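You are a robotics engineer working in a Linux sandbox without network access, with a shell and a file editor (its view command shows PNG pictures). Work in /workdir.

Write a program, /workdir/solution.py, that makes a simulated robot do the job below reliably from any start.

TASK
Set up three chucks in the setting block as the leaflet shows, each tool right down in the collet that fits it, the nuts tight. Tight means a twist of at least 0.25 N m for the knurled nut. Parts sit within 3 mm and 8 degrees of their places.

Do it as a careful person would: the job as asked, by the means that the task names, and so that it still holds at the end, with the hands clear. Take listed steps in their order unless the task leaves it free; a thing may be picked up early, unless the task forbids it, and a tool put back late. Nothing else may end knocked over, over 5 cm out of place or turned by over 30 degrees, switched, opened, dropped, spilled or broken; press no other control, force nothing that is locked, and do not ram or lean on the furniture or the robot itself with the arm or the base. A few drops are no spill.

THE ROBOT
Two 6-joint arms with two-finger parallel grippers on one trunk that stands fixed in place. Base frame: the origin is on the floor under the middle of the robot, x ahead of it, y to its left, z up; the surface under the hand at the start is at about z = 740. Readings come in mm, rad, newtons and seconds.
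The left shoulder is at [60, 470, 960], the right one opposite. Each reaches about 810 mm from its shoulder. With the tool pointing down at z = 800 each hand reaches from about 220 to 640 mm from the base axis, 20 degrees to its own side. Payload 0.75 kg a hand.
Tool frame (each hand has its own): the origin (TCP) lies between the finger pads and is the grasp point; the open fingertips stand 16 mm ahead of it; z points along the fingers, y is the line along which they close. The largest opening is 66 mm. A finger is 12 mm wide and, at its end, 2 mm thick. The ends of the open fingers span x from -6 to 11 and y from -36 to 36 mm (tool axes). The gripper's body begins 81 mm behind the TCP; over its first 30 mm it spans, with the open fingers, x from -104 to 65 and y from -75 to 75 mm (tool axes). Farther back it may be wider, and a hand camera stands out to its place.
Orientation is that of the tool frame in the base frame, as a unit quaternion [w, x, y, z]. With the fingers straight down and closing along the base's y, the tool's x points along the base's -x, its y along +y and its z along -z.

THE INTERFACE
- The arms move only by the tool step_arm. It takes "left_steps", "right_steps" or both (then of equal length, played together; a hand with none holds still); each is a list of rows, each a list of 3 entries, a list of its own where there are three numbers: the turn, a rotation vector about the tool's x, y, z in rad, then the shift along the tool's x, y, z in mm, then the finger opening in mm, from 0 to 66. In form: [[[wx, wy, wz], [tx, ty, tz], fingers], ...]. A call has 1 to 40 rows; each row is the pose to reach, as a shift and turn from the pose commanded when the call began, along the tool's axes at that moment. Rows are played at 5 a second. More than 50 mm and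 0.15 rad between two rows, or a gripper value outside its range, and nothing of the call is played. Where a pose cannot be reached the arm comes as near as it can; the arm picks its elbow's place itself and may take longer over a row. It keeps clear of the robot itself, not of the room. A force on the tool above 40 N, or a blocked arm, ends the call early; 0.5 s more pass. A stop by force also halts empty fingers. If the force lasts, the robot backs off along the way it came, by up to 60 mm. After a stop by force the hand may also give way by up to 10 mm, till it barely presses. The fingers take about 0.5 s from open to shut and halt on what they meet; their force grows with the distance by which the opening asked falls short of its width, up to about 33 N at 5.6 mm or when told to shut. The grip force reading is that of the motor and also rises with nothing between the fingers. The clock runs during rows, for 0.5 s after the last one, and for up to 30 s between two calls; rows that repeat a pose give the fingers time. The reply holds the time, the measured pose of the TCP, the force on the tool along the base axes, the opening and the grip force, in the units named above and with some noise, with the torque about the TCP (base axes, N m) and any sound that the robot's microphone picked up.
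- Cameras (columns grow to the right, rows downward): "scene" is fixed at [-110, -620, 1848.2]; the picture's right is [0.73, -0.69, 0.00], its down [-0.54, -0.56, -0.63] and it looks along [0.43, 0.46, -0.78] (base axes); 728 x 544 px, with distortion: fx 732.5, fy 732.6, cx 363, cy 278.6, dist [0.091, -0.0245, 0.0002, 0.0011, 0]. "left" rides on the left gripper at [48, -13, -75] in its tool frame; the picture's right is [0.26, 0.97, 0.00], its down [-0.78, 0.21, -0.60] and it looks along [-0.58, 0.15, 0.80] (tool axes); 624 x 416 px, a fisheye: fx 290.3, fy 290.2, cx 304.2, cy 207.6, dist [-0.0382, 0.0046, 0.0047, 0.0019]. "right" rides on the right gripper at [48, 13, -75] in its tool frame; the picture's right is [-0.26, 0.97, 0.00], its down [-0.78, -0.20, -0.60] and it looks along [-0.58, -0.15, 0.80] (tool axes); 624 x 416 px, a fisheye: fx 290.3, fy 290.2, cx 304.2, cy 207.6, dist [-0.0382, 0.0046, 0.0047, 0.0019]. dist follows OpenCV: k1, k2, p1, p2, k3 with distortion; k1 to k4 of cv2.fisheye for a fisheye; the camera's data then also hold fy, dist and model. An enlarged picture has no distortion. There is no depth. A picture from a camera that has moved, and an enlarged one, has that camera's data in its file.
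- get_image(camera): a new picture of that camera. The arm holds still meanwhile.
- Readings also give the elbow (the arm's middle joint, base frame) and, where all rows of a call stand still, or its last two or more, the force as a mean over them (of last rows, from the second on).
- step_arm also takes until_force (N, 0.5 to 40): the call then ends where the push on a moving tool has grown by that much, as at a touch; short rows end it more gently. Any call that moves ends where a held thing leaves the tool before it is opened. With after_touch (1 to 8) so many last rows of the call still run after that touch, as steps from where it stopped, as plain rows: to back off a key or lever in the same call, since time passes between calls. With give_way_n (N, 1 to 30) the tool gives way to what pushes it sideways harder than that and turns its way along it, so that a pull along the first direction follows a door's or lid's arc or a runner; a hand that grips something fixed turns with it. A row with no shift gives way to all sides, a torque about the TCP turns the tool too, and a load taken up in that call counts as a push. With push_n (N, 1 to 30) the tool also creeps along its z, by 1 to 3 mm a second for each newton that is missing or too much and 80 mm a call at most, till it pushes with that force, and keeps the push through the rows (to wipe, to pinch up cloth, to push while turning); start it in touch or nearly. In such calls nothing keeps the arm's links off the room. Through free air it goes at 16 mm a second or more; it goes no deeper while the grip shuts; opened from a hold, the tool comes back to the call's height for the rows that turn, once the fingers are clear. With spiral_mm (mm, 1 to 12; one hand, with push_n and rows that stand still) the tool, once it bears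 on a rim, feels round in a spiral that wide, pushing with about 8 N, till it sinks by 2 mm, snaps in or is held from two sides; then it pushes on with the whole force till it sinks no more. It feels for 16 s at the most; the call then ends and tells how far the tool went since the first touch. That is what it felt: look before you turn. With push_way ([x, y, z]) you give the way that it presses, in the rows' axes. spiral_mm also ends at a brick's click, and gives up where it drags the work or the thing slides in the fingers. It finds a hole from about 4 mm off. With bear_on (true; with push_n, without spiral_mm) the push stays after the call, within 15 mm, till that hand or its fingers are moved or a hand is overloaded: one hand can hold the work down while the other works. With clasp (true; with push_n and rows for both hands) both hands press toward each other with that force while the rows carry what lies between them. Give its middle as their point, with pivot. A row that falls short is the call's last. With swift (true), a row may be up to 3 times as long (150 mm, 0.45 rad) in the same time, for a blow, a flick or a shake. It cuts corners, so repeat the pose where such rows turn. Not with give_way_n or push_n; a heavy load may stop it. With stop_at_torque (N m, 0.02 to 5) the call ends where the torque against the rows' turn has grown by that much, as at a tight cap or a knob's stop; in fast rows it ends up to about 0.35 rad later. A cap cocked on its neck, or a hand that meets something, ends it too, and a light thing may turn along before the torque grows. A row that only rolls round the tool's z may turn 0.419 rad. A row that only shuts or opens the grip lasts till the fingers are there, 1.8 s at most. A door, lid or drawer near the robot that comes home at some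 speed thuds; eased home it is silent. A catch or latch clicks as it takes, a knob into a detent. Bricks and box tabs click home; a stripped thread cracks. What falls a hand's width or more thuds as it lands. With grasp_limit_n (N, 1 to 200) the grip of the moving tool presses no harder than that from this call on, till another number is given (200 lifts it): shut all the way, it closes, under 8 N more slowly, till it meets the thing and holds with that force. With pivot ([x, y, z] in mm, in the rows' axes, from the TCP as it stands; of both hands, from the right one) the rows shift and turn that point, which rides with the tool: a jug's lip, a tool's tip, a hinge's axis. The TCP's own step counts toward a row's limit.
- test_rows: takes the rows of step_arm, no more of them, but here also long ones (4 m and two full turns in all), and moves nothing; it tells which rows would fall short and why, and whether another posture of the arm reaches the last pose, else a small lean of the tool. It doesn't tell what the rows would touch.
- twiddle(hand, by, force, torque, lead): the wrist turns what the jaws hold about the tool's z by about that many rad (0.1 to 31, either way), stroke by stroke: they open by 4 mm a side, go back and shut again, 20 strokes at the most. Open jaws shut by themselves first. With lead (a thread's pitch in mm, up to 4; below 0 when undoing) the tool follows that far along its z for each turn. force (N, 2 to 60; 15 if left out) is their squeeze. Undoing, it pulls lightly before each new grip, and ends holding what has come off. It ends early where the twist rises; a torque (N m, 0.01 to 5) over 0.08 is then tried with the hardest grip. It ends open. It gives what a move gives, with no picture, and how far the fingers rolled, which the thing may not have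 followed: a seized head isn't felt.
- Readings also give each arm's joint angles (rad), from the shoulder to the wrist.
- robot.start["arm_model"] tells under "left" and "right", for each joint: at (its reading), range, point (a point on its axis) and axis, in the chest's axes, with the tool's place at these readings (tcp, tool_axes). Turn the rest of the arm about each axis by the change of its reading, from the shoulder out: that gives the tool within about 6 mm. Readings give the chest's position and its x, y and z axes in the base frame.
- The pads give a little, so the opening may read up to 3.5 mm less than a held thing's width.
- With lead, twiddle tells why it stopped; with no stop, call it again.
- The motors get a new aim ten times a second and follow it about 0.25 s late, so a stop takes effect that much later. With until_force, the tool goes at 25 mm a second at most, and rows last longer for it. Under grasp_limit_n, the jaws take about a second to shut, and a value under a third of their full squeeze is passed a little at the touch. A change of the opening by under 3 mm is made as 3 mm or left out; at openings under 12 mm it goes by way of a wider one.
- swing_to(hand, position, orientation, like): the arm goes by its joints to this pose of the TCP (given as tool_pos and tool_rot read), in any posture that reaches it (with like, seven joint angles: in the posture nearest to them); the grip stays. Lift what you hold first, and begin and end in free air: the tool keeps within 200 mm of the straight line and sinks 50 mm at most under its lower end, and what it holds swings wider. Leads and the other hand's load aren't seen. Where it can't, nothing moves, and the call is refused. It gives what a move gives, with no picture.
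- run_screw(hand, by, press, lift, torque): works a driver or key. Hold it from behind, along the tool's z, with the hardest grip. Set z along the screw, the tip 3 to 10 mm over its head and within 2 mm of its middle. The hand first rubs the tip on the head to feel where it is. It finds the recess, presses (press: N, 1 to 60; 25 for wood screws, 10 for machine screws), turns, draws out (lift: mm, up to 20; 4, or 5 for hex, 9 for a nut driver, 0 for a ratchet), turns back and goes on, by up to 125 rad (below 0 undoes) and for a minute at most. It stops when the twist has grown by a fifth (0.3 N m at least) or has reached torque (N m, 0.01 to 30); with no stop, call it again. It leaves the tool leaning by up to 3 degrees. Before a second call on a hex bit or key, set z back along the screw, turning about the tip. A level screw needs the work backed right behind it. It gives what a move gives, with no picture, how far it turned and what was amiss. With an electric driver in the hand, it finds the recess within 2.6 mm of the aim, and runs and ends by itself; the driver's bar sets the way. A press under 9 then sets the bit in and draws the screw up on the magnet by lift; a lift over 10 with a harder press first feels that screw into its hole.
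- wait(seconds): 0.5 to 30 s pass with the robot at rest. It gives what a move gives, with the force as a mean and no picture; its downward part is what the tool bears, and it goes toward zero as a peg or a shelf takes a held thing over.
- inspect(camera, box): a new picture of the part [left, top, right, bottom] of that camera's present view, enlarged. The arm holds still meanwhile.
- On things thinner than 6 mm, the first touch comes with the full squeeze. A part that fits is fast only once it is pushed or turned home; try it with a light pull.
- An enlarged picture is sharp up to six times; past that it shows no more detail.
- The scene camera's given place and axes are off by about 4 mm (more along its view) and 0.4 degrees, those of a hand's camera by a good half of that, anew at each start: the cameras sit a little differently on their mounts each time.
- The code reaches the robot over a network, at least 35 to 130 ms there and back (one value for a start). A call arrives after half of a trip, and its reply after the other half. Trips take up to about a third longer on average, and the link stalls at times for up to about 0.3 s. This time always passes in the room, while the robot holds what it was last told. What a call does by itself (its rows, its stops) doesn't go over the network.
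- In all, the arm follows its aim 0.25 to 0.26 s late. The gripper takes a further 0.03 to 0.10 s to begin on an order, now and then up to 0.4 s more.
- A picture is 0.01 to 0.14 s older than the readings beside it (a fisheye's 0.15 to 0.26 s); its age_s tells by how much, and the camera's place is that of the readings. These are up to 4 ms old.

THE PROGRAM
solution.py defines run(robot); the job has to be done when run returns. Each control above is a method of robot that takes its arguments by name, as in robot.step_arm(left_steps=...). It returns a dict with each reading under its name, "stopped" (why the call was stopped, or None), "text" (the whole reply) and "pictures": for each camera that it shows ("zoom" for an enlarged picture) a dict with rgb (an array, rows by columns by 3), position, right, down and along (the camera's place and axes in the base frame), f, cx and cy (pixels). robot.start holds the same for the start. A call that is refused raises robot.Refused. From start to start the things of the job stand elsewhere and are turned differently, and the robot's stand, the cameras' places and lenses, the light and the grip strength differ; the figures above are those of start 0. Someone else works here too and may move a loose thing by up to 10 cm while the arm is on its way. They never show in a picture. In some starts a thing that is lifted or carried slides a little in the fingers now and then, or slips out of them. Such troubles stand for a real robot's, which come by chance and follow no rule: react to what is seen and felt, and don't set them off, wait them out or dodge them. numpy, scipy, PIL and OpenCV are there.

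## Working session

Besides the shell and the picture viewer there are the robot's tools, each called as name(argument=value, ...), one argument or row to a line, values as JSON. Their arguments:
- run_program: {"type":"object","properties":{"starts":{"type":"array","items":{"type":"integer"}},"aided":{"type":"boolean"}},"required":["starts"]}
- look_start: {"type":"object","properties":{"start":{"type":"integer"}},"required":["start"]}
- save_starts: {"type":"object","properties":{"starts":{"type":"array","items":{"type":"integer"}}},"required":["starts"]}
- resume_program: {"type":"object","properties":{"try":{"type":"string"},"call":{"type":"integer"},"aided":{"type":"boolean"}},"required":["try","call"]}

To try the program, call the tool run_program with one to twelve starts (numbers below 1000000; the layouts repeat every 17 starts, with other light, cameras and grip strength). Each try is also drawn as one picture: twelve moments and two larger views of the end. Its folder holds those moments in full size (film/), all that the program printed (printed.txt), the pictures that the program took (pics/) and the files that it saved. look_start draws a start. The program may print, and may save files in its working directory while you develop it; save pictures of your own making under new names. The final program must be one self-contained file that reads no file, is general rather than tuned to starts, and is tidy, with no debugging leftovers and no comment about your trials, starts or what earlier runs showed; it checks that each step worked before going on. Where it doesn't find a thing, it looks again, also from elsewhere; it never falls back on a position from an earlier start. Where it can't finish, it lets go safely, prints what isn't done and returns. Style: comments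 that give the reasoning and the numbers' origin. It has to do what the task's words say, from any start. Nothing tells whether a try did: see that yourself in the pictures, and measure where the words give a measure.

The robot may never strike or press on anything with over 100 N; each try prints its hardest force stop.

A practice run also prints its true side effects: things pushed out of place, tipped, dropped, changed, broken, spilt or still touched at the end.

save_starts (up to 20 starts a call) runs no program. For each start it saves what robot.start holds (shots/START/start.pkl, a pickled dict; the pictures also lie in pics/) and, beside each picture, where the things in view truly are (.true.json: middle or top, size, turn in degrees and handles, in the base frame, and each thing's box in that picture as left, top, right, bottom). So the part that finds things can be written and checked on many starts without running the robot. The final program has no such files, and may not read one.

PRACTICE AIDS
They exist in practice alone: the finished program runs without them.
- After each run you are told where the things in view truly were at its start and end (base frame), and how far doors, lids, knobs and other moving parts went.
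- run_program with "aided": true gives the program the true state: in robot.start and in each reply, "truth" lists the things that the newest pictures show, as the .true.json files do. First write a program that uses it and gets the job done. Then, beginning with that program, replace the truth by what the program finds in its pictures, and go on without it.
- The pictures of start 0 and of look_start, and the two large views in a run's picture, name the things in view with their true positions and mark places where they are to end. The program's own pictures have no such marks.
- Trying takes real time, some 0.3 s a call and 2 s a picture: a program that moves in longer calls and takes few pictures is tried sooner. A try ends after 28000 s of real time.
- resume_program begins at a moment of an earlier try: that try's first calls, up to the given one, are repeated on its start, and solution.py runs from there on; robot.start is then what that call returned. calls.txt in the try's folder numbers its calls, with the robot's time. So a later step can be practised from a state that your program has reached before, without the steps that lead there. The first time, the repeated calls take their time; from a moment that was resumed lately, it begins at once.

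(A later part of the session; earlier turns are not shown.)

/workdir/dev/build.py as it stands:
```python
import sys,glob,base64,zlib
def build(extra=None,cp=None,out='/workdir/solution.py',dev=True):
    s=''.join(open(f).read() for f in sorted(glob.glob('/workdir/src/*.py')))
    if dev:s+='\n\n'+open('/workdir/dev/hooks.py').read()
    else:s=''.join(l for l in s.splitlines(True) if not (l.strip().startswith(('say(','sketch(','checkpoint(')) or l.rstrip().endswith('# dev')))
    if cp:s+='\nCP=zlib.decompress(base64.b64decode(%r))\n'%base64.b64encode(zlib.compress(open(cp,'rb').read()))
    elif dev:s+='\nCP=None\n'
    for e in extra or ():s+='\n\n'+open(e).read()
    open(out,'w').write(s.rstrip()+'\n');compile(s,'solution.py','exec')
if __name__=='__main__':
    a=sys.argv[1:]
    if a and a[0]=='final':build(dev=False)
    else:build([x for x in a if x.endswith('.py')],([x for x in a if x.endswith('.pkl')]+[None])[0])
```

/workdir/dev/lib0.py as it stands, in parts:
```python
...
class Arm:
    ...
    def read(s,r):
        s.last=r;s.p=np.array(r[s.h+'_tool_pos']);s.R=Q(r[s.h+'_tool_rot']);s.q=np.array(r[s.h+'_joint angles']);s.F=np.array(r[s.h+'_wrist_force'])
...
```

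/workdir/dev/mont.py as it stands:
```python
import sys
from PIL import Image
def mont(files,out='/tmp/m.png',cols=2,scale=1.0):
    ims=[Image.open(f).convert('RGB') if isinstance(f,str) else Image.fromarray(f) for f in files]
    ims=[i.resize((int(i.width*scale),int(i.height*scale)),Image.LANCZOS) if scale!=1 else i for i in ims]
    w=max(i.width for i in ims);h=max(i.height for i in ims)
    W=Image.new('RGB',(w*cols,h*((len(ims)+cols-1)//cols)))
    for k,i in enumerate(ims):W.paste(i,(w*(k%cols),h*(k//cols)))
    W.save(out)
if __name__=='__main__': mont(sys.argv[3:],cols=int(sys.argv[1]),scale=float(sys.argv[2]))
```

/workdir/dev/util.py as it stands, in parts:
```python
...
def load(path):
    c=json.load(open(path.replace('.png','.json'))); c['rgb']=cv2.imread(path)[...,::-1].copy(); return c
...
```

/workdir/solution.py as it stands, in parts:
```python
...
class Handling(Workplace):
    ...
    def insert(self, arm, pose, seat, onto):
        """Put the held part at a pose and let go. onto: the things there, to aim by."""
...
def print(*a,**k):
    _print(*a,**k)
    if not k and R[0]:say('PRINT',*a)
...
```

```bash
cd /workdir && cat dev/S.py | head -40; python3 - <<'E'
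import pickle,numpy as np,sys
sys.path.insert(0,'dev')
np.set_printoptions(precision=1,suppress=True,linewidth=200)
src=open('runs/049_start211/solution.py').read()
ns={'__name__':'sol'}
exec(src.split('# ---- dev hooks')[0],ns)
L=pickle.load(open('runs/049_start211/log.pkl','rb'))
for e in L['log']:
    if 86<=e['n']<=96:
        T=ns['forward'](e['side'],e['read']+e['err'][:6])
        print(e['n'],round(e['t'],1),e['side'],T[:3,3],T[:3,2].round(2).tolist(),e['F'],e['gap'],e['stop'],e['rows'],((e['read']-e['aim']-e['lag'])*1000).round(0), (e['read']+e['err'][:6]).round(2).tolist())
for p in L['pics']:
    if p['n'] in (89,90,94):
        print(p['n'],[(n,P[:3,3].round(0).tolist()) for n,P,h in p['things'] if 'body' in n])
E
```

```text
import sys,glob,json,pickle,time
sys.path.insert(0,'/workdir/dev')
exec(compile(''.join(open(f).read() for f in sorted(glob.glob('/workdir/src/*.py')))+open('/workdir/dev/hooks.py').read(),'src','exec'))
from mont import mont
def loadpic(path,pose=None):
    c=json.load(open(path.replace('.png','.json')));c['rgb']=cv2.imread(path)[...,::-1].copy()
    return Picture(c,stated_camera(c) if pose is None else pose)
def draw(pic,E,good=None,s=1,im=None,gamma=.8):
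    if im is None:im=cv2.resize((255*(pic.rgb/255.)**gamma).astype(np.uint8),None,fx=s,fy=s,interpolation=cv2.INTER_CUBIC)
    for i,u in enumerate(pic.project(E)):
        if np.abs(u).max()<3000:cv2.polylines(im,[(((u[1:4]+.5)*s-.5)*16).astype(np.int32)],False,(0,255,0) if good is None or good[i] else (255,0,0),1,cv2.LINE_AA,4)
    return im
def drawfit(pic,f,s=1,im=None):return draw(pic,apply(f.move@inverse(f.last_move),f.edges[0]),f.found,s,im)
def crop(im,u,w,h):
    u=np.int32(u);return cv2.getRectSubPix(im,(w,h),(float(u[0]),float(u[1])))
def loadcp(f):return restore(open(f,'rb').read())
def truths(s):
    T={}
    for f in glob.glob('/workdir/shots/%d/pics/*.true.json'%(s%17)):
        for t in json.load(open(f))['things']:T[(t['name'],tuple(t['centre']))]=t
    return list(T.values())
SHAPES={s.name:s for s in [BODY,NUT,BLOCK,TOOL_BLOCK,CHUCK_BLOCK]+COLLETS+TOOLS}
86 189.5 left [539.1   6.2 801.1] [0.58, -0.28, -0.77] [-2.7  1.5 -3.3] 41.6 None 2 [ 0.  0. -0. -2.  1.  4.] [-0.84, 0.94, 1.09, 0.52, 0.51, -0.76]
87 190.7 left [539.7   5.  802.9] [0.58, -0.28, -0.77] [-1.2  0.9 -0.9] 57.4 None 2 [  0.  11.   1. -11.   5.   8.] [-0.84, 0.94, 1.08, 0.52, 0.51, -0.76]
88 192.4 left [538.5   5.9 836.6] [0.57, -0.27, -0.78] [ 0.3 -0.5 -2.4] 57.4 None 5 [  0.  10.  -4. -10.   8.   5.] [-0.84, 0.89, 1.07, 0.45, 0.59, -0.68]
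91 194.7 left [540.7   2.3 860.9] [0.58, -0.3, -0.76] [ 1.2 -2.2 -1.8] 57.4 None 3 [-1.  4. -0. -3.  1. -2.] [-0.84, 0.85, 1.06, 0.44, 0.59, -0.68]
92 197.1 left [634.2 169.1 858.9] [0.58, -0.16, -0.8] [ 5.4 -3.9 -1.6] 57.4 None 7 [ 1.  3. -4. -0.  4. -1.] [-0.53, 0.78, 1.18, 0.29, 0.57, -0.47]
93 198.4 left [630.3 171.1 834.2] [0.55, -0.15, -0.82] [-0.4 -0.3  0.3] 57.4 None 3 [ 1.  0. -2. -3.  1. -2.] [-0.53, 0.82, 1.18, 0.28, 0.57, -0.47]
95 201.1 left [629.3 171.4 917.4] [0.55, -0.15, -0.82] [-0.3  0.2 -2.3] 57.4 None 8 [ 1. -1. 10. -6. -6.  2.] [-0.53, 0.71, 1.09, 0.21, 0.76, -0.38]
96 205.3 left [  59.8  218.4 1083.3] [0.0, -0.01, -1.0] [ 0.4 -2.   1.1] 65.6 None 18 [-4. -3. -8.  4. -2. -8.] [-1.57, -0.36, 1.86, 0.0, 1.63, -0.01]
89 [('chuck body', [630.0, 171.0, 740.0]), ('chuck body', [447.0, -27.0, 740.0]), ('chuck body', [540.0, 4.0, 749.0])]
90 [('chuck body', [630.0, 171.0, 740.0]), ('chuck body', [447.0, -27.0, 740.0]), ('chuck body', [540.0, 4.0, 749.0])]
94 [('chuck body', [630.0, 171.0, 740.0]), ('chuck body', [447.0, -27.0, 740.0]), ('chuck body', [540.0, 4.0, 749.0])]
```

```bash
cd /workdir && cp -r src /tmp/src_ctx13a && python3 dev/build.py final && python3 dev/lint.py; wc -l solution.py; grep -n "say(\|sketch(\|# dev\|open(" solution.py; sed -n 1,60p solution.py; cat src/j_screw.py
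```

```text
unused arg edges eye
undefined []
2452 lines
['                # The flats have under 2 degrees of play, so after a miss they are tried to either side.']
2451 solution.py
"""Set up three collet chucks in the setting block, as the leaflet shows.

The order is the leaflet's: the bodies into the sockets T1 to T3, the collets
(small, medium, large), the tools (edge finder, reamer, test bar), then the
nuts over the tools, screwed tight.

Lengths are in mm, angles in rad, poses are 4 x 4 matrices in the base frame.
"""
from collections import namedtuple
from copy import copy
from itertools import chain, islice, permutations

import cv2
import numpy as np
from scipy.optimize import least_squares
from scipy.spatial.distance import cdist
from scipy.spatial.transform import Rotation

DEG = np.pi / 180
TABLE = 740.0
UP = np.array([0.0, 0.0, 1.0])


class Trouble(Exception):
    """A step did not work; the message says which."""


class Shortfall(Trouble):
    """The arm could not go as far as it was told to."""


class Cramped(Trouble):
    """There is no room for a hand at a part."""


class Hopeless(Exception):
    """Trying again would not help."""


# ------------------------------------------------------------------ geometry

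def length(v):
    return np.linalg.norm(v, axis=-1)


def unit(v):
    return v / (length(v)[..., None] + 1e-12)


def wrapped(angle, period=2 * np.pi):
    return (angle + period / 2) % period - period / 2


def spin(axis, angle):
    """Rotation matrices about x, y or z (axis 0, 1, 2), for any array of angles."""
    angle = np.asarray(angle, float)
    i, j = (axis + 1) % 3, (axis + 2) % 3
    R = np.zeros(angle.shape + (3, 3))
    R[..., axis, axis] = 1
    R[..., i, i] = R[..., j, j] = np.cos(angle)
class Job(Handling):
    """Builds up the chucks, checks each part and tightens the nuts."""

    SETBACKS = 25             # it gives up after so many
    PITCH = 1.5
    THREAD = 6.2 * np.pi      # how far the hand turns from a nut's first touch to its seat
    TIGHT_HEIGHT = 57.3       # of a nut's foot above the socket's floor, about three turns down the thread
    STROKE_OPENING = 59.0
    TWIST = 0.3               # N m: over the 0.25 asked for, under the 0.35 or more at which the pads slip

    def __init__(self, robot):
        super().__init__(robot)
        self.tight = [False] * 3

    def seat(self, k, level):
        return shifted(self.socket(k), SEATS[level].height * UP)

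    def fit_next(self, k):
        """Fit the next part of chuck k, and see that it is home."""
        stack = self.stacks[k]
        part, pose, seat = self.find(CHUCKS[k][len(stack)]), self.seat(k, len(stack)), SEATS[len(stack)]
        try:
            arm = self.put_in(part, pose, seat, [self.block] + stack)
        except Cramped:
            self.make_room(part)
            raise
        if not self.is_home(arm, part, pose, seat.slack):
            raise Trouble("the %s is not home" % part.shape.name)
        stack.append(part)

    def make_room(self, part):
        """A cramped part first waits for others like it, which may be what is in the way; then it is moved."""
        times = self.times_cramped(part)
        self.cramped.append(part.middle)
        if times > 4:
            raise Hopeless("there is no room for a hand at the " + part.shape.name)
        try:
            if times or len(self.spares(part.shape)) == 1:
                self.dislodge(part)
        finally:
            # Either way it is looked at anew, in case its pose was mistaken.
            part.lost = True

    def take_stock(self, k):
        """After trouble at chuck k: a part that slipped may have fallen into place, or the last one come out."""
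        stack = self.stacks[k]
        level = len(stack)
        for part in [t for t in self.bench.things if t.lost and t.shape in CHUCKS[k][level:level + 1]]:
            if length((part.pose - self.socket(k))[:2, 3]) < 25:
                if self.is_home(None, part, self.seat(k, level), SEATS[level].slack):
                    stack.append(part)
        # Under a part that is stuck half way, the last one is hidden and can't have come out.
        if len(stack) == level > 1 and not any(self.on_block(t) for shape in CHUCKS[k] for t in self.spares(shape)):
            if not self.is_home(None, stack[-1], self.seat(k, level - 1), SEATS[level - 1].slack + 1):
                print("T%d: the %s has come out" % (k + 1, stack.pop().shape.name))

    def is_home(self, arm, part, pose, slack):
        """Whether a part is seen at its seat, or within slack above it: by the hand that waits
        above it, or else in the clearest of up to three more views."""
        seat = standing(*pose[:3, 3], yaw_of(part.pose))
        other = self.nearest_arm(pose[:3, 3])
        views = (other for _ in self.views(other, Thing(part.shape, seat).middle, 3, (150, 190, 230)))
        best, part.lost = None, True
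        for arm in chain([arm] if arm else [], views):
            fit = self.look_on_block(arm, part, seat)
            if fit.share > 0.5 and not (best and best.share > fit.share):
                best, miss = fit, difference(fit.poses[0], seat)
                if -6.5 < miss[2] < slack and length(miss[:2]) < 3 and lean_of(fit.poses[0]) < 3 * DEG:
                    # A nut is gripped again, so its height matters.
                    part.pose, part.lost = shifted(seat, miss[2] * (part.shape is NUT) * UP), False
                    return True
        part.pose, part.lost = best.poses[0] if best else seat, not best
        return False

    def best_sweep(self, nut):
        """The arm, the tilt, the first heading and the length of the longest stroke, up to a quarter turn."""
        hold, found = HOLDS[NUT], []
        for arm in self.arms:
            costs = self.bench.awkwardness(arm.side, standing(*nut.pose[:3, 3]) @ hold.grasps, self.STROKE_OPENING, 0)
            for tilt, cost in zip(hold.tilts, costs):
                for k, first in enumerate(hold.HEADINGS):
                    run = np.roll(cost, -k - 1)[::-1][:19]
                    steps = np.argmax(np.r_[run, np.inf] > 4.5) - 1
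                    if steps > 1 and self.can_rise(arm, standing(*nut.pose[:3, 3]) @ hold.grasp(first, tilt)):
                        found.append((steps - run[:steps + 1].mean(), arm, tilt, first, steps * 5 * DEG))
        if not found:
            raise Trouble("no hand can turn the nut")
        return max(found, key=lambda f: f[0])[1:]

    @staticmethod
    def can_rise(arm, tool):
        return joint_room(backward(arm.side, shifted(tool, np.array([[20], [40]]) * UP))).min() > 0

    def screw(self, nut):
        """Turn a nut, stroke by stroke, until two strokes in a row are stopped by its twist.

        The block is too far off for a hand straight above it, which twiddle needs. So the
        tilted hand swings round the nut's axis instead. Returns the arm, which waits above.
        """
        hold = HOLDS[NUT]
        arm, tilt, first, span = self.best_sweep(nut)
        say("sweep", arm.side, tilt / DEG, first / DEG, span / DEG)

        def at(headings, rise=0.0):
            return shifted(standing(*nut.pose[:3, 3]) @ hold.grasp(headings, tilt), rise * UP)

        self.park(but=arm)
        self.bench.travel(arm, backward(arm.side, at(first, hold.rise)), self.STROKE_OPENING)
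        self.locate(arm, nut, 4)
        arm.glide(arm.line(at(first, hold.rise - 15)), speed=50)
        arm.glide(arm.line(at(first)), speed=50)
        self.locate(arm, nut, 2)
        turned, stops, twists = 0.0, 0, []
        while stops < 2 and turned < 9 * np.pi:
            if length((at(first) - arm.pose)[:3, 3]) > 3:
                arm.reach(at(first), 3)
            arm.grip(0)
            if abs(arm.gap - hold.width) > 4:
                raise Trouble("the fingers did not close on the nut")
            # Near the seat the strokes are short: fingers that slip for long work their way off the nut.
            stroke = min(span, 25 * DEG) if stops or turned > self.THREAD + 0.3 else span
            path = at(np.linspace(first, first - stroke, 20), np.linspace(0, -1, 20)[:, None])
            start = arm.pose
            stopped = arm.glide(backward(arm.side, path), speed=100, free=False, stop_at_torque=self.TWIST)
            made = -difference(arm.pose, start)[5]
            say("stroke %.0f" % (made / DEG), stopped, difference(arm.pose, at(first - made))[:3], arm.squeeze, arm.reply[arm.side + "_ft_torque"])
            # Where the pads slip before the stop comes, the twist that they leave tells it instead.
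            twists.append(arm.reply[arm.side + "_ft_torque"][2])
            slipping = len(twists) > 5 and twists[-1] - np.percentile(twists, 30) > self.TWIST - 0.02
            stops = (stops + 1 if made < 30 * DEG else 1) if stopped or slipping else 0
            sunk = min(made, max(self.THREAD - turned, 0)) / (2 * np.pi) * self.PITCH
            nut.pose, turned = shifted(nut.pose, -sunk * UP), turned + made
            arm.grip(self.STROKE_OPENING)
            if not arm.aim_known:
                arm.swing(arm.joints)
            arm.glide(backward(arm.side, at(np.linspace(first - made, first, 20))), speed=150)
        say("turns", turned / 2 / np.pi)
        arm.rise(hold.rise)
        if stops < 2:
            raise Trouble("the nut does not come tight")
        return arm

    def tighten(self, k):
        nut, seat = self.stacks[k][-1], shifted(self.socket(k), self.TIGHT_HEIGHT * UP)
        # A nut that binds on its way would stand higher.
        self.tight[k] = self.is_home(self.screw(nut), nut, seat, 1.8)
        if not self.tight[k]:
            raise Trouble("the nut is not seen right down")

    def work(self):
        """The leaflet's steps: all bodies, all collets, all tools, then each nut."""
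        self.prepare()
        setbacks, unsure = 0, None
        while not all(self.tight):
            try:
                if unsure is not None:
                    self.take_stock(unsure)
                    unsure = None
                k = min(range(3), key=lambda k: (self.tight[k], min(len(self.stacks[k]), 3)))
                if len(self.stacks[k]) < 4:
                    self.fit_next(k)
                else:
                    self.tighten(k)
            except Trouble as trouble:
                print("T%d: %s" % (k + 1, trouble))
                if any(length((arm.pose - self.socket(k))[:2, 3]) < 120 for arm in self.arms):
                    unsure = k
                self.withdraw()
                setbacks += 1
                if setbacks == self.SETBACKS:
                    raise Hopeless("too much has gone wrong") from None

    def undone(self):
        return ["T%d: %s" % (k + 1, ", ".join([s.name for s in CHUCKS[k][len(self.stacks[k]):]] + ["tightening"]))
                for k in range(3) if not self.tight[k]]


def run(robot):
    job = Job(robot)
    try:
        job.work()
    except Exception as reason:       # whatever it is, the hands have to let go and clear the work
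        say(traceback.format_exc())
        print("Giving up:", reason)
        job.withdraw()
    try:
        job.park()
    except Trouble as trouble:
        print(trouble)
    print("Not done - " + "; ".join(job.undone()) if job.undone() else "All three chucks are set up and tight.")
```

run_program(
  starts=[300,301,302,303,304,305,306,307,308,309,310,311],
)

```text
start 300: the program ran to its end; ended at 1220 s after 699 calls; force stops 0; side effects: none; picture: runs/050_start300/film.png
truly, at the start (base frame, mm): chuck body middle [479.0, -258.0, 773.0], turned 53.0 degrees; small collet middle [295.0, -70.0, 760.0], turned -122.0 degrees; edge finder middle [540.0, -354.0, 790.0], turned -104.0 degrees; chuck body middle [555.0, -29.0, 773.0], turned 114.0 degrees; medium collet middle [324.0, 9.0, 760.0], turned 91.0 degrees; reamer middle [487.0, -342.0, 794.0], turned -104.0 degrees; chuck body middle [504.0, 116.0, 773.0], turned -99.0 degrees; large collet middle [362.0, -63.0, 760.0], turned 158.0 degrees; test bar middle [594.0, -367.0, 788.0], turned -104.0 degrees; knurled nut middle [468.0, -134.0, 752.0], turned -114.0 degrees; knurled nut middle [321.0, -180.0, 752.0], turned 67.0 degrees; knurled nut middle [394.0, -259.0, 752.0], turned -78.0 degrees; locking pin middle [400.0, 216.0, 764.0], turned -90.0 degrees; pin rest middle [400.0, 205.0, 752.0], turned -90.0 degrees; chuck block middle [525.0, 32.0, 755.0], turned -90.0 degrees; letter t type middle [367.0, 331.0, 767.0], turned -90.0 degrees
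truly, at the end (base frame, mm): chuck body middle [540.0, -235.0, 783.0], turned 88.0 degrees; small collet middle [540.0, -84.0, 810.0], turned 144.0 degrees; edge finder middle [540.0, -84.0, 834.0], turned -129.0 degrees; chuck body middle [540.0, -159.0, 783.0], turned 91.0 degrees; medium collet middle [541.0, -159.0, 810.0], turned 93.0 degrees; reamer middle [541.0, -159.0, 838.0], turned 14.0 degrees; chuck body middle [540.0, -85.0, 783.0], turned -93.0 degrees; large collet middle [540.0, -235.0, 810.0], turned -6.0 degrees; test bar middle [541.0, -235.0, 832.0], turned -106.0 degrees; knurled nut middle [540.0, -85.0, 819.0], turned -129.0 degrees; knurled nut middle [540.0, -159.0, 819.0], turned 6.0 degrees; knurled nut middle [540.0, -235.0, 819.0], turned 158.0 degrees
All three chucks are set up and tight.

start 301: the program ran to its end; ended at 1971 s after 987 calls; force stops 0; side effects: none; picture: runs/050_start301/film.png
truly, at the start (base frame, mm): chuck body middle [587.0, 28.0, 773.0], turned 111.0 degrees; small collet middle [419.0, 4.0, 760.0], turned -167.0 degrees; edge finder middle [533.0, -259.0, 790.0], turned -89.0 degrees; chuck body middle [340.0, 45.0, 773.0], turned 98.0 degrees; medium collet middle [423.0, 145.0, 760.0], turned -85.0 degrees; reamer middle [478.0, -261.0, 794.0], turned -89.0 degrees; chuck body middle [514.0, 211.0, 773.0], turned -89.0 degrees; large collet middle [312.0, -179.0, 760.0], turned 22.0 degrees; test bar middle [588.0, -258.0, 788.0], turned -89.0 degrees; knurled nut middle [387.0, -96.0, 752.0], turned 153.0 degrees; knurled nut middle [338.0, -263.0, 752.0], turned -115.0 degrees; knurled nut middle [381.0, -362.0, 752.0], turned -11.0 degrees; locking pin middle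 [400.0, 266.0, 764.0], turned -90.0 degrees; pin rest middle [400.0, 255.0, 752.0], turned -90.0 degrees; tool block middle [533.0, -259.0, 757.0], turned -89.0 degrees; chuck block middle [551.0, 73.0, 755.0], turned -89.0 degrees
truly, at the end (base frame, mm): chuck body middle [540.0, -110.0, 783.0], turned -91.0 degrees; small collet middle [540.0, -34.0, 810.0], turned 147.0 degrees; edge finder middle [540.0, -34.0, 834.0], turned -127.0 degrees; chuck body middle [540.0, -35.0, 783.0], turned 89.0 degrees; medium collet middle [540.0, -110.0, 810.0], turned -78.0 degrees; reamer middle [540.0, -110.0, 838.0], turned -151.0 degrees; chuck body middle [540.0, -185.0, 783.0], turned 90.0 degrees; large collet middle [540.0, -185.0, 810.0], turned -89.0 degrees; test bar middle [541.0, -185.0, 832.0], turned -117.0 degrees; knurled nut middle [540.0, -35.0, 819.0], turned 142.0 degrees; knurled nut middle [540.0, -110.0, 819.0], turned 129.0 degrees; knurled nut middle [540.0, -185.0, 819.0], turned -95.0 degrees
T1: the chuck body is not where it was
T1: the chuck body slipped out of the fingers
T2: the chuck body slipped out of the fingers
T2: the chuck body slipped out of the fingers
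All three chucks are set up and tight.

start 302: the program ran to its end; ended at 1396 s after 777 calls; force stops 0; side effects: none; picture: runs/050_start302/film.png
truly, at the start (base frame, mm): chuck body middle [362.0, 194.0, 773.0], turned -77.0 degrees; small collet middle [525.0, 115.0, 760.0], turned -9.0 degrees; edge finder middle [538.0, -233.0, 790.0], turned -102.0 degrees; chuck body middle [570.0, 275.0, 773.0], turned 43.0 degrees; medium collet middle [315.0, 22.0, 760.0], turned 101.0 degrees; reamer middle [484.0, -221.0, 794.0], turned -102.0 degrees; chuck body middle [616.0, -40.0, 773.0], turned 153.0 degrees; large collet middle [393.0, 64.0, 760.0], turned 2.0 degrees; test bar middle [592.0, -244.0, 788.0], turned -102.0 degrees; knurled nut middle [395.0, -4.0, 752.0], turned -82.0 degrees; knurled nut middle [366.0, -98.0, 752.0], turned -113.0 degrees; knurled nut middle [374.0, -230.0, 752.0], turned 89.0 degrees; locking pin middle [400.0, 366.0, 764.0], turned -90.0 degrees; pin rest middle [400.0, 355.0, 752.0], turned -90.0 degrees; chuck block middle [525.0, 182.0, 755.0], turned -90.0 degrees; letter h type middle [413.0, 481.0, 767.0], turned -90.0 degrees
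truly, at the end (base frame, mm): chuck body middle [540.0, -9.0, 783.0], turned -93.0 degrees; small collet middle [540.0, 65.0, 810.0], turned 24.0 degrees; edge finder middle [540.0, 65.0, 834.0], turned -140.0 degrees; chuck body middle [540.0, 66.0, 783.0], turned 89.0 degrees; medium collet middle [540.0, -9.0, 810.0], turned 42.0 degrees; reamer middle [540.0, -9.0, 838.0], turned -134.0 degrees; chuck body middle [540.0, -85.0, 783.0], turned 87.0 degrees; large collet middle [540.0, -85.0, 810.0], turned -18.0 degrees; test bar middle [540.0, -85.0, 832.0], turned -122.0 degrees; knurled nut middle [540.0, 66.0, 819.0], turned -51.0 degrees; knurled nut middle [540.0, -9.0, 819.0], turned 162.0 degrees; knurled nut middle [540.0, -85.0, 819.0], turned 18.0 degrees; locking pin middle [400.0, 366.0, 764.0], turned -90.0 degrees
T1: the chuck body slipped out of the fingers
All three chucks are set up and tight.

start 303: the program ran to its end; ended at 1210 s after 654 calls; force stops 0; side effects: none; picture: runs/050_start303/film.png
truly, at the start (base frame, mm): chuck body middle [399.0, -151.0, 773.0], turned -22.0 degrees; small collet middle [325.0, 38.0, 760.0], turned 98.0 degrees; edge finder middle [517.0, -300.0, 790.0], turned -77.0 degrees; chuck body middle [574.0, -121.0, 773.0], turned 156.0 degrees; medium collet middle [271.0, -34.0, 760.0], turned 104.0 degrees; reamer middle [463.0, -312.0, 794.0], turned -77.0 degrees; chuck body middle [571.0, 13.0, 773.0], turned 10.0 degrees; large collet middle [385.0, 8.0, 760.0], turned 157.0 degrees; test bar middle [571.0, -288.0, 788.0], turned -77.0 degrees; knurled nut middle [312.0, -104.0, 752.0], turned 9.0 degrees; knurled nut middle [277.0, -226.0, 752.0], turned -86.0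 degrees; knurled nut middle [275.0, -340.0, 752.0], turned 151.0 degrees; chuck block middle [475.0, 82.0, 755.0], turned -90.0 degrees; locking pin middle [350.0, 266.0, 764.0], turned -90.0 degrees; pin rest middle [350.0, 255.0, 752.0], turned -90.0 degrees; tool block middle [517.0, -300.0, 757.0], turned -77.0 degrees
truly, at the end (base frame, mm): chuck body middle [490.0, -185.0, 783.0], turned -91.0 degrees; small collet middle [490.0, -34.0, 810.0], turned 82.0 degrees; edge finder middle [490.0, -34.0, 834.0], turned -134.0 degrees; chuck body middle [490.0, -110.0, 783.0], turned 89.0 degrees; medium collet middle [490.0, -111.0, 810.0], turned -28.0 degrees; reamer middle [490.0, -111.0, 838.0], turned 26.0 degrees; chuck body middle [490.0, -35.0, 783.0], turned 89.0 degrees; large collet middle [490.0, -185.0, 810.0], turned 147.0 degrees; test bar middle [489.0, -185.0, 832.0], turned -86.0 degrees; knurled nut middle [490.0, -35.0, 819.0], turned -18.0 degrees; knurled nut middle [490.0, -110.0, 819.0], turned 125.0 degrees; knurled nut middle [490.0, -185.0, 819.0], turned -46.0 degrees; locking pin middle [350.0, 266.0, 764.0], turned -90.0 degrees; letter t type middle [317.0, 381.0, 767.0], turned -90.0 degrees
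All three chucks are set up and tight.

start 304: the program ran to its end; ended at 1202 s after 694 calls; force stops 0; side effects: none; picture: runs/050_start304/film.png
truly, at the start (base frame, mm): chuck body middle [495.0, 90.0, 773.0], turned -6.0 degrees; small collet middle [305.0, -51.0, 760.0], turned 9.0 degrees; edge finder middle [476.0, -366.0, 790.0], turned -79.0 degrees; chuck body middle [615.0, -89.0, 773.0], turned -55.0 degrees; medium collet middle [466.0, -79.0, 760.0], turned 111.0 degrees; reamer middle [422.0, -376.0, 794.0], turned -79.0 degrees; chuck body middle [384.0, -58.0, 773.0], turned 91.0 degrees; large collet middle [339.0, 16.0, 760.0], turned 154.0 degrees; test bar middle [530.0, -356.0, 788.0], turned -79.0 degrees; knurled nut middle [411.0, -145.0, 752.0], turned -98.0 degrees; knurled nut middle [449.0, -270.0, 752.0], turned -147.0 degrees; knurled nut middle [339.0, -320.0, 752.0], turned 149.0 degrees; locking pin middle [400.0, 216.0, 764.0], turned -90.0 degrees; pin rest middle [400.0, 205.0, 752.0], turned -90.0 degrees; chuck block middle [525.0, 32.0, 755.0], turned -90.0 degrees; letter t type middle [367.0, 331.0, 767.0], turned -90.0 degrees
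truly, at the end (base frame, mm): chuck body middle [540.0, -85.0, 783.0], turned -94.0 degrees; small collet middle [540.0, -86.0, 810.0], turned 26.0 degrees; edge finder middle [539.0, -86.0, 834.0], turned 49.0 degrees; chuck body middle [540.0, -235.0, 783.0], turned -93.0 degrees; medium collet middle [539.0, -160.0, 810.0], turned 109.0 degrees; reamer middle [539.0, -159.0, 838.0], turned 177.0 degrees; chuck body middle [540.0, -160.0, 783.0], turned 89.0 degrees; large collet middle [541.0, -235.0, 810.0], turned 150.0 degrees; test bar middle [541.0, -235.0, 832.0], turned 177.0 degrees; knurled nut middle [540.0, -85.0, 819.0], turned -116.0 degrees; knurled nut middle [540.0, -160.0, 819.0], turned -76.0 degrees; knurled nut middle [540.0, -235.0, 819.0], turned -115.0 degrees
All three chucks are set up and tight.

start 305: the program ran to its end; ended at 1466 s after 783 calls; force stops 0; side effects: none; picture: runs/050_start305/film.png
truly, at the start (base frame, mm): chuck body middle [603.0, 155.0, 773.0], turned 132.0 degrees; small collet middle [527.0, -112.0, 760.0], turned -76.0 degrees; edge finder middle [626.0, -324.0, 790.0], turned -89.0 degrees; chuck body middle [460.0, -104.0, 773.0], turned -85.0 degrees; medium collet middle [494.0, -11.0, 760.0], turned 45.0 degrees; reamer middle [571.0, -324.0, 794.0], turned -89.0 degrees; chuck body middle [460.0, 151.0, 773.0], turned 51.0 degrees; large collet middle [410.0, 14.0, 760.0], turned 3.0 degrees; test bar middle [681.0, -323.0, 788.0], turned -89.0 degrees; knurled nut middle [364.0, -60.0, 752.0], turned 140.0 degrees; knurled nut middle [388.0, -175.0, 752.0], turned -23.0 degrees; knurled nut middle [501.0, -249.0, 752.0], turned 126.0 degrees; locking pin middle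 [450.0, 266.0, 764.0], turned -90.0 degrees; pin rest middle [450.0, 255.0, 752.0], turned -90.0 degrees; tool block middle [626.0, -324.0, 757.0], turned -89.0 degrees; chuck block middle [575.0, 82.0, 755.0], turned -90.0 degrees
truly, at the end (base frame, mm): chuck body middle [590.0, -35.0, 783.0], turned 87.0 degrees; small collet middle [590.0, -34.0, 810.0], turned -35.0 degrees; edge finder middle [590.0, -34.0, 834.0], turned -41.0 degrees; chuck body middle [590.0, -185.0, 783.0], turned -90.0 degrees; medium collet middle [590.0, -110.0, 810.0], turned 25.0 degrees; reamer middle [590.0, -110.0, 838.0], turned -17.0 degrees; chuck body middle [590.0, -110.0, 783.0], turned 86.0 degrees; large collet middle [589.0, -185.0, 810.0], turned -26.0 degrees; test bar middle [589.0, -185.0, 832.0], turned -101.0 degrees; knurled nut middle [590.0, -35.0, 819.0], turned -4.0 degrees; knurled nut middle [590.0, -110.0, 819.0], turned -154.0 degrees; knurled nut middle [590.0, -185.0, 819.0], turned 55.0 degrees
T1: the edge finder slipped out of the fingers
T1: the right hand is held up 12 mm short
All three chucks are set up and tight.

start 306: the program ran to its end; ended at 1841 s after 1010 calls; force stops 0; side effects: none; picture: runs/050_start306/film.png
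truly, at the start (base frame, mm): chuck body middle [366.0, -28.0, 773.0], turned 127.0 degrees; small collet middle [253.0, 115.0, 760.0], turned -25.0 degrees; edge finder middle [498.0, -332.0, 790.0], turned -99.0 degrees; chuck body middle [484.0, 56.0, 773.0], turned 146.0 degrees; medium collet middle [329.0, 114.0, 760.0], turned -135.0 degrees; reamer middle [444.0, -323.0, 794.0], turned -99.0 degrees; chuck body middle [404.0, -114.0, 773.0], turned 67.0 degrees; large collet middle [261.0, 13.0, 760.0], turned 49.0 degrees; test bar middle [552.0, -341.0, 788.0], turned -99.0 degrees; knurled nut middle [333.0, -126.0, 752.0], turned -95.0 degrees; knurled nut middle [336.0, -236.0, 752.0], turned 63.0 degrees; knurled nut middle [274.0, -337.0, 752.0], turned -81.0 degrees; locking pin middle [350.0, 266.0, 764.0], turned -90.0 degrees; chuck block middle [479.0, 100.0, 755.0], turned -83.0 degrees; pin rest middle [350.0, 255.0, 752.0], turned -90.0 degrees; letter t type middle [317.0, 381.0, 767.0], turned -90.0 degrees
truly, at the end (base frame, mm): chuck body middle [490.0, -110.0, 783.0], turned 88.0 degrees; small collet middle [490.0, -35.0, 810.0], turned -104.0 degrees; edge finder middle [490.0, -35.0, 834.0], turned 35.0 degrees; chuck body middle [490.0, -35.0, 783.0], turned -93.0 degrees; medium collet middle [490.0, -110.0, 810.0], turned -137.0 degrees; reamer middle [490.0, -110.0, 838.0], turned 172.0 degrees; chuck body middle [490.0, -185.0, 783.0], turned 92.0 degrees; large collet middle [490.0, -185.0, 810.0], turned 49.0 degrees; test bar middle [490.0, -185.0, 832.0], turned -179.0 degrees; knurled nut middle [490.0, -35.0, 819.0], turned 133.0 degrees; knurled nut middle [490.0, -110.0, 819.0], turned -67.0 degrees; knurled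 nut middle [490.0, -185.0, 819.0], turned 122.0 degrees; locking pin middle [350.0, 266.0, 764.0], turned -90.0 degrees; letter t type middle [317.0, 381.0, 767.0], turned -90.0 degrees; pin rest middle [350.0, 255.0, 752.0], turned -90.0 degrees; bush plate middle [300.0, -545.0, 759.0], turned -90.0 degrees
T2: the chuck body slipped out of the fingers
T2: the chuck body does not go in
T1: the knurled nut slipped out of the fingers
All three chucks are set up and tight.

start 307: the program ran to its end; ended at 1799 s after 1038 calls; force stops 0; side effects: none; picture: runs/050_start307/film.png
truly, at the start (base frame, mm): chuck body middle [481.0, -145.0, 773.0], turned -8.0 degrees; small collet middle [439.0, 70.0, 760.0], turned -79.0 degrees; edge finder middle [507.0, -313.0, 790.0], turned -115.0 degrees; chuck body middle [539.0, 196.0, 773.0], turned -88.0 degrees; medium collet middle [368.0, 52.0, 760.0], turned 75.0 degrees; reamer middle [457.0, -290.0, 794.0], turned -115.0 degrees; chuck body middle [620.0, 207.0, 773.0], turned -138.0 degrees; large collet middle [482.0, -81.0, 760.0], turned 17.0 degrees; test bar middle [556.0, -337.0, 788.0], turned -115.0 degrees; knurled nut middle [411.0, -117.0, 752.0], turned 4.0 degrees; knurled nut middle [369.0, -232.0, 752.0], turned 63.0 degrees; knurled nut middle [373.0, -339.0, 752.0], turned -54.0 degrees; locking pin middle [450.0, 266.0, 764.0], turned -90.0 degrees; pin rest middle [450.0, 255.0, 752.0], turned -90.0 degrees; letter t type middle [417.0, 381.0, 767.0], turned -90.0 degrees; letter h type middle [463.0, 381.0, 767.0], turned -90.0 degrees
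truly, at the end (base frame, mm): chuck body middle [590.0, -185.0, 783.0], turned -90.0 degrees; small collet middle [590.0, -34.0, 810.0], turned -77.0 degrees; edge finder middle [590.0, -34.0, 834.0], turned -161.0 degrees; chuck body middle [590.0, -110.0, 783.0], turned 87.0 degrees; medium collet middle [590.0, -110.0, 810.0], turned 59.0 degrees; reamer middle [590.0, -110.0, 838.0], turned -156.0 degrees; chuck body middle [590.0, -35.0, 783.0], turned -91.0 degrees; large collet middle [590.0, -185.0, 810.0], turned -15.0 degrees; test bar middle [590.0, -185.0, 832.0], turned -45.0 degrees; knurled nut middle [590.0, -35.0, 819.0], turned -114.0 degrees; knurled nut middle [590.0, -110.0, 819.0], turned -39.0 degrees; knurled nut middle [590.0, -185.0, 819.0], turned -128.0 degrees
T3: the chuck body is not where it was
T2: the medium collet slipped out of the fingers
T2: the reamer has slid in the fingers
the reamer does not go in
the reamer does not go in
T2: the reamer slipped out of the fingers
All three chucks are set up and tight.

start 308: the program ran to its end; ended at 1459 s after 823 calls; force stops 0; side effects: none; picture: runs/050_start308/film.png
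truly, at the start (base frame, mm): chuck body middle [602.0, 43.0, 773.0], turned 144.0 degrees; small collet middle [458.0, 104.0, 760.0], turned 34.0 degrees; edge finder middle [543.0, -201.0, 790.0], turned -70.0 degrees; chuck body middle [597.0, 272.0, 773.0], turned -84.0 degrees; medium collet middle [330.0, 214.0, 760.0], turned 8.0 degrees; reamer middle [492.0, -220.0, 794.0], turned -70.0 degrees; chuck body middle [481.0, 266.0, 773.0], turned 106.0 degrees; large collet middle [436.0, 5.0, 760.0], turned -156.0 degrees; test bar middle [595.0, -182.0, 788.0], turned -70.0 degrees; knurled nut middle [325.0, 24.0, 752.0], turned -61.0 degrees; knurled nut middle [385.0, -61.0, 752.0], turned -94.0 degrees; knurled nut middle [373.0, -149.0, 752.0], turned 47.0 degrees; locking pin middle [400.0, 366.0, 764.0], turned -90.0 degrees; pin rest middle [400.0, 355.0, 752.0], turned -90.0 degrees; chuck block middle [525.0, 182.0, 755.0], turned -90.0 degrees; letter t type middle [367.0, 481.0, 767.0], turned -90.0 degrees
truly, at the end (base frame, mm): chuck body middle [540.0, -85.0, 783.0], turned 88.0 degrees; small collet middle [540.0, 66.0, 810.0], turned 91.0 degrees; edge finder middle [540.0, 66.0, 834.0], turned 21.0 degrees; chuck body middle [540.0, 65.0, 783.0], turned -91.0 degrees; medium collet middle [540.0, -9.0, 810.0], turned -64.0 degrees; reamer middle [540.0, -9.0, 838.0], turned -107.0 degrees; chuck body middle [540.0, -10.0, 783.0], turned 88.0 degrees; large collet middle [539.0, -85.0, 810.0], turned -170.0 degrees; test bar middle [539.0, -86.0, 832.0], turned -46.0 degrees; knurled nut middle [540.0, 65.0, 819.0], turned -119.0 degrees; knurled nut middle [540.0, -10.0, 819.0], turned -106.0 degrees; knurled nut middle [540.0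, -85.0, 819.0], turned 67.0 degrees
T1: the edge finder has slid in the fingers
All three chucks are set up and tight.

start 309: the program ran to its end; ended at 1989 s after 998 calls; force stops 0; side effects: none; picture: runs/050_start309/film.png
truly, at the start (base frame, mm): chuck body middle [405.0, -23.0, 773.0], turned 90.0 degrees; small collet middle [393.0, 135.0, 760.0], turned -159.0 degrees; edge finder middle [504.0, -170.0, 790.0], turned -59.0 degrees; chuck body middle [423.0, 43.0, 773.0], turned -157.0 degrees; medium collet middle [322.0, 160.0, 760.0], turned 94.0 degrees; reamer middle [457.0, -198.0, 794.0], turned -59.0 degrees; chuck body middle [624.0, -51.0, 773.0], turned 43.0 degrees; large collet middle [343.0, 211.0, 760.0], turned 8.0 degrees; test bar middle [551.0, -141.0, 788.0], turned -59.0 degrees; knurled nut middle [304.0, -18.0, 752.0], turned -81.0 degrees; knurled nut middle [363.0, -92.0, 752.0], turned -1.0 degrees; knurled nut middle [337.0, -186.0, 752.0], turned -28.0 degrees; tool block middle [504.0, -170.0, 757.0], turned -59.0 degrees; locator screw middle [458.0, -325.0, 767.0], turned -90.0 degrees; screw block middle [458.0, -325.0, 754.0], turned -90.0 degrees; bush plate middle [350.0, -395.0, 759.0], turned -90.0 degrees
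truly, at the end (base frame, mm): chuck body middle [540.0, 115.0, 783.0], turned 89.0 degrees; small collet middle [540.0, 116.0, 810.0], turned -126.0 degrees; edge finder middle [540.0, 115.0, 834.0], turned -103.0 degrees; chuck body middle [540.0, -35.0, 783.0], turned -91.0 degrees; medium collet middle [540.0, 40.0, 810.0], turned 29.0 degrees; reamer middle [540.0, 40.0, 838.0], turned 14.0 degrees; chuck body middle [540.0, 40.0, 783.0], turned 91.0 degrees; large collet middle [540.0, -36.0, 810.0], turned -64.0 degrees; test bar middle [540.0, -36.0, 832.0], turned -16.0 degrees; knurled nut middle [540.0, 115.0, 819.0], turned -138.0 degrees; knurled nut middle [540.0, 40.0, 819.0], turned 13.0 degrees; knurled nut middle [540.0, -35.0, 819.0], turned -104.0 degrees
T1: the chuck body slipped out of the fingers
T1: no hand can take the chuck body where it is
T3: no hand can take the chuck body where it is
T1: the small collet slipped out of the fingers
T1: the small collet is not where it was
T1: the small collet has slid in the fingers
All three chucks are set up and tight.

start 310: the program ran to its end; ended at 1368 s after 789 calls; force stops 0; side effects: none; picture: runs/050_start310/film.png
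truly, at the start (base frame, mm): chuck body middle [499.0, 304.0, 773.0], turned -114.0 degrees; small collet middle [339.0, 172.0, 760.0], turned -15.0 degrees; edge finder middle [453.0, -229.0, 790.0], turned -60.0 degrees; chuck body middle [386.0, 87.0, 773.0], turned 53.0 degrees; medium collet middle [425.0, 249.0, 760.0], turned -2.0 degrees; reamer middle [405.0, -256.0, 794.0], turned -60.0 degrees; chuck body middle [388.0, -18.0, 773.0], turned 83.0 degrees; large collet middle [282.0, 78.0, 760.0], turned 83.0 degrees; test bar middle [501.0, -201.0, 788.0], turned -60.0 degrees; knurled nut middle [278.0, -15.0, 752.0], turned -94.0 degrees; knurled nut middle [375.0, -112.0, 752.0], turned -66.0 degrees; knurled nut middle [302.0, -230.0, 752.0], turned -94.0 degrees; locking pin middle [350.0, 366.0, 764.0], turned -90.0 degrees; tool block middle [453.0, -229.0, 757.0], turned -60.0 degrees; chuck block middle [475.0, 182.0, 755.0], turned -90.0 degrees; pin rest middle [350.0, 355.0, 752.0], turned -90.0 degrees
truly, at the end (base frame, mm): chuck body middle [490.0, 65.0, 783.0], turned -91.0 degrees; small collet middle [490.0, 66.0, 810.0], turned -132.0 degrees; edge finder middle [490.0, 65.0, 834.0], turned 34.0 degrees; chuck body middle [490.0, -10.0, 783.0], turned 88.0 degrees; medium collet middle [490.0, -9.0, 810.0], turned -128.0 degrees; reamer middle [490.0, -9.0, 838.0], turned -148.0 degrees; chuck body middle [490.0, -85.0, 783.0], turned 88.0 degrees; large collet middle [490.0, -85.0, 810.0], turned 5.0 degrees; test bar middle [490.0, -85.0, 832.0], turned -157.0 degrees; knurled nut middle [490.0, 65.0, 819.0], turned -21.0 degrees; knurled nut middle [490.0, -10.0, 819.0], turned -88.0 degrees; knurled nut middle [490.0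, -85.0, 819.0], turned 180.0 degrees; bush plate middle [300.0, -445.0, 759.0], turned -90.0 degrees; locator screw middle [408.0, -375.0, 767.0], turned -90.0 degrees; screw block middle [408.0, -375.0, 754.0], turned -90.0 degrees; tool block middle [453.0, -229.0, 757.0], turned -60.0 degrees
All three chucks are set up and tight.

start 311: the program ran to its end; ended at 1113 s after 657 calls; force stops 0; side effects: none; picture: runs/050_start311/film.png
truly, at the start (base frame, mm): chuck body middle [277.0, 97.0, 773.0], turned -63.0 degrees; small collet middle [276.0, -66.0, 760.0], turned 134.0 degrees; edge finder middle [494.0, -422.0, 790.0], turned -102.0 degrees; chuck body middle [395.0, -194.0, 773.0], turned 124.0 degrees; medium collet middle [408.0, 84.0, 760.0], turned 156.0 degrees; reamer middle [440.0, -410.0, 794.0], turned -102.0 degrees; chuck body middle [533.0, 28.0, 773.0], turned -44.0 degrees; large collet middle [379.0, -119.0, 760.0], turned 117.0 degrees; test bar middle [548.0, -433.0, 788.0], turned -102.0 degrees; knurled nut middle [283.0, -148.0, 752.0], turned -172.0 degrees; knurled nut middle [337.0, -282.0, 752.0], turned -146.0 degrees; knurled nut middle [293.0, -418.0, 752.0], turned -111.0 degrees; locking pin middle [350.0, 166.0, 764.0], turned -90.0 degrees; pin rest middle [350.0, 155.0, 752.0], turned -90.0 degrees; chuck block middle [481.0, -25.0, 755.0], turned -81.0 degrees; letter h type middle [363.0, 281.0, 767.0], turned -90.0 degrees
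truly, at the end (base frame, mm): chuck body middle [490.0, -135.0, 783.0], turned -91.0 degrees; small collet middle [490.0, -134.0, 810.0], turned -18.0 degrees; edge finder middle [490.0, -134.0, 834.0], turned 178.0 degrees; chuck body middle [490.0, -285.0, 783.0], turned 92.0 degrees; medium collet middle [491.0, -210.0, 810.0], turned 156.0 degrees; reamer middle [491.0, -209.0, 838.0], turned -118.0 degrees; chuck body middle [490.0, -209.0, 783.0], turned -92.0 degrees; large collet middle [490.0, -284.0, 810.0], turned 119.0 degrees; test bar middle [490.0, -284.0, 832.0], turned -177.0 degrees; knurled nut middle [490.0, -135.0, 819.0], turned 64.0 degrees; knurled nut middle [490.0, -209.0, 819.0], turned 0.0 degrees; knurled nut middle [490.0, -285.0, 819.0], turned -83.0 degrees; letter t type middle [317.0, 281.0, 767.0], turned -90.0 degrees; letter x type middle [317.0, 327.0, 767.0], turned -90.0 degrees; locking pin middle [350.0, 166.0, 764.0], turned -90.0 degrees; letter h type middle [363.0, 281.0, 767.0], turned -90.0 degrees
All three chucks are set up and tight.
```

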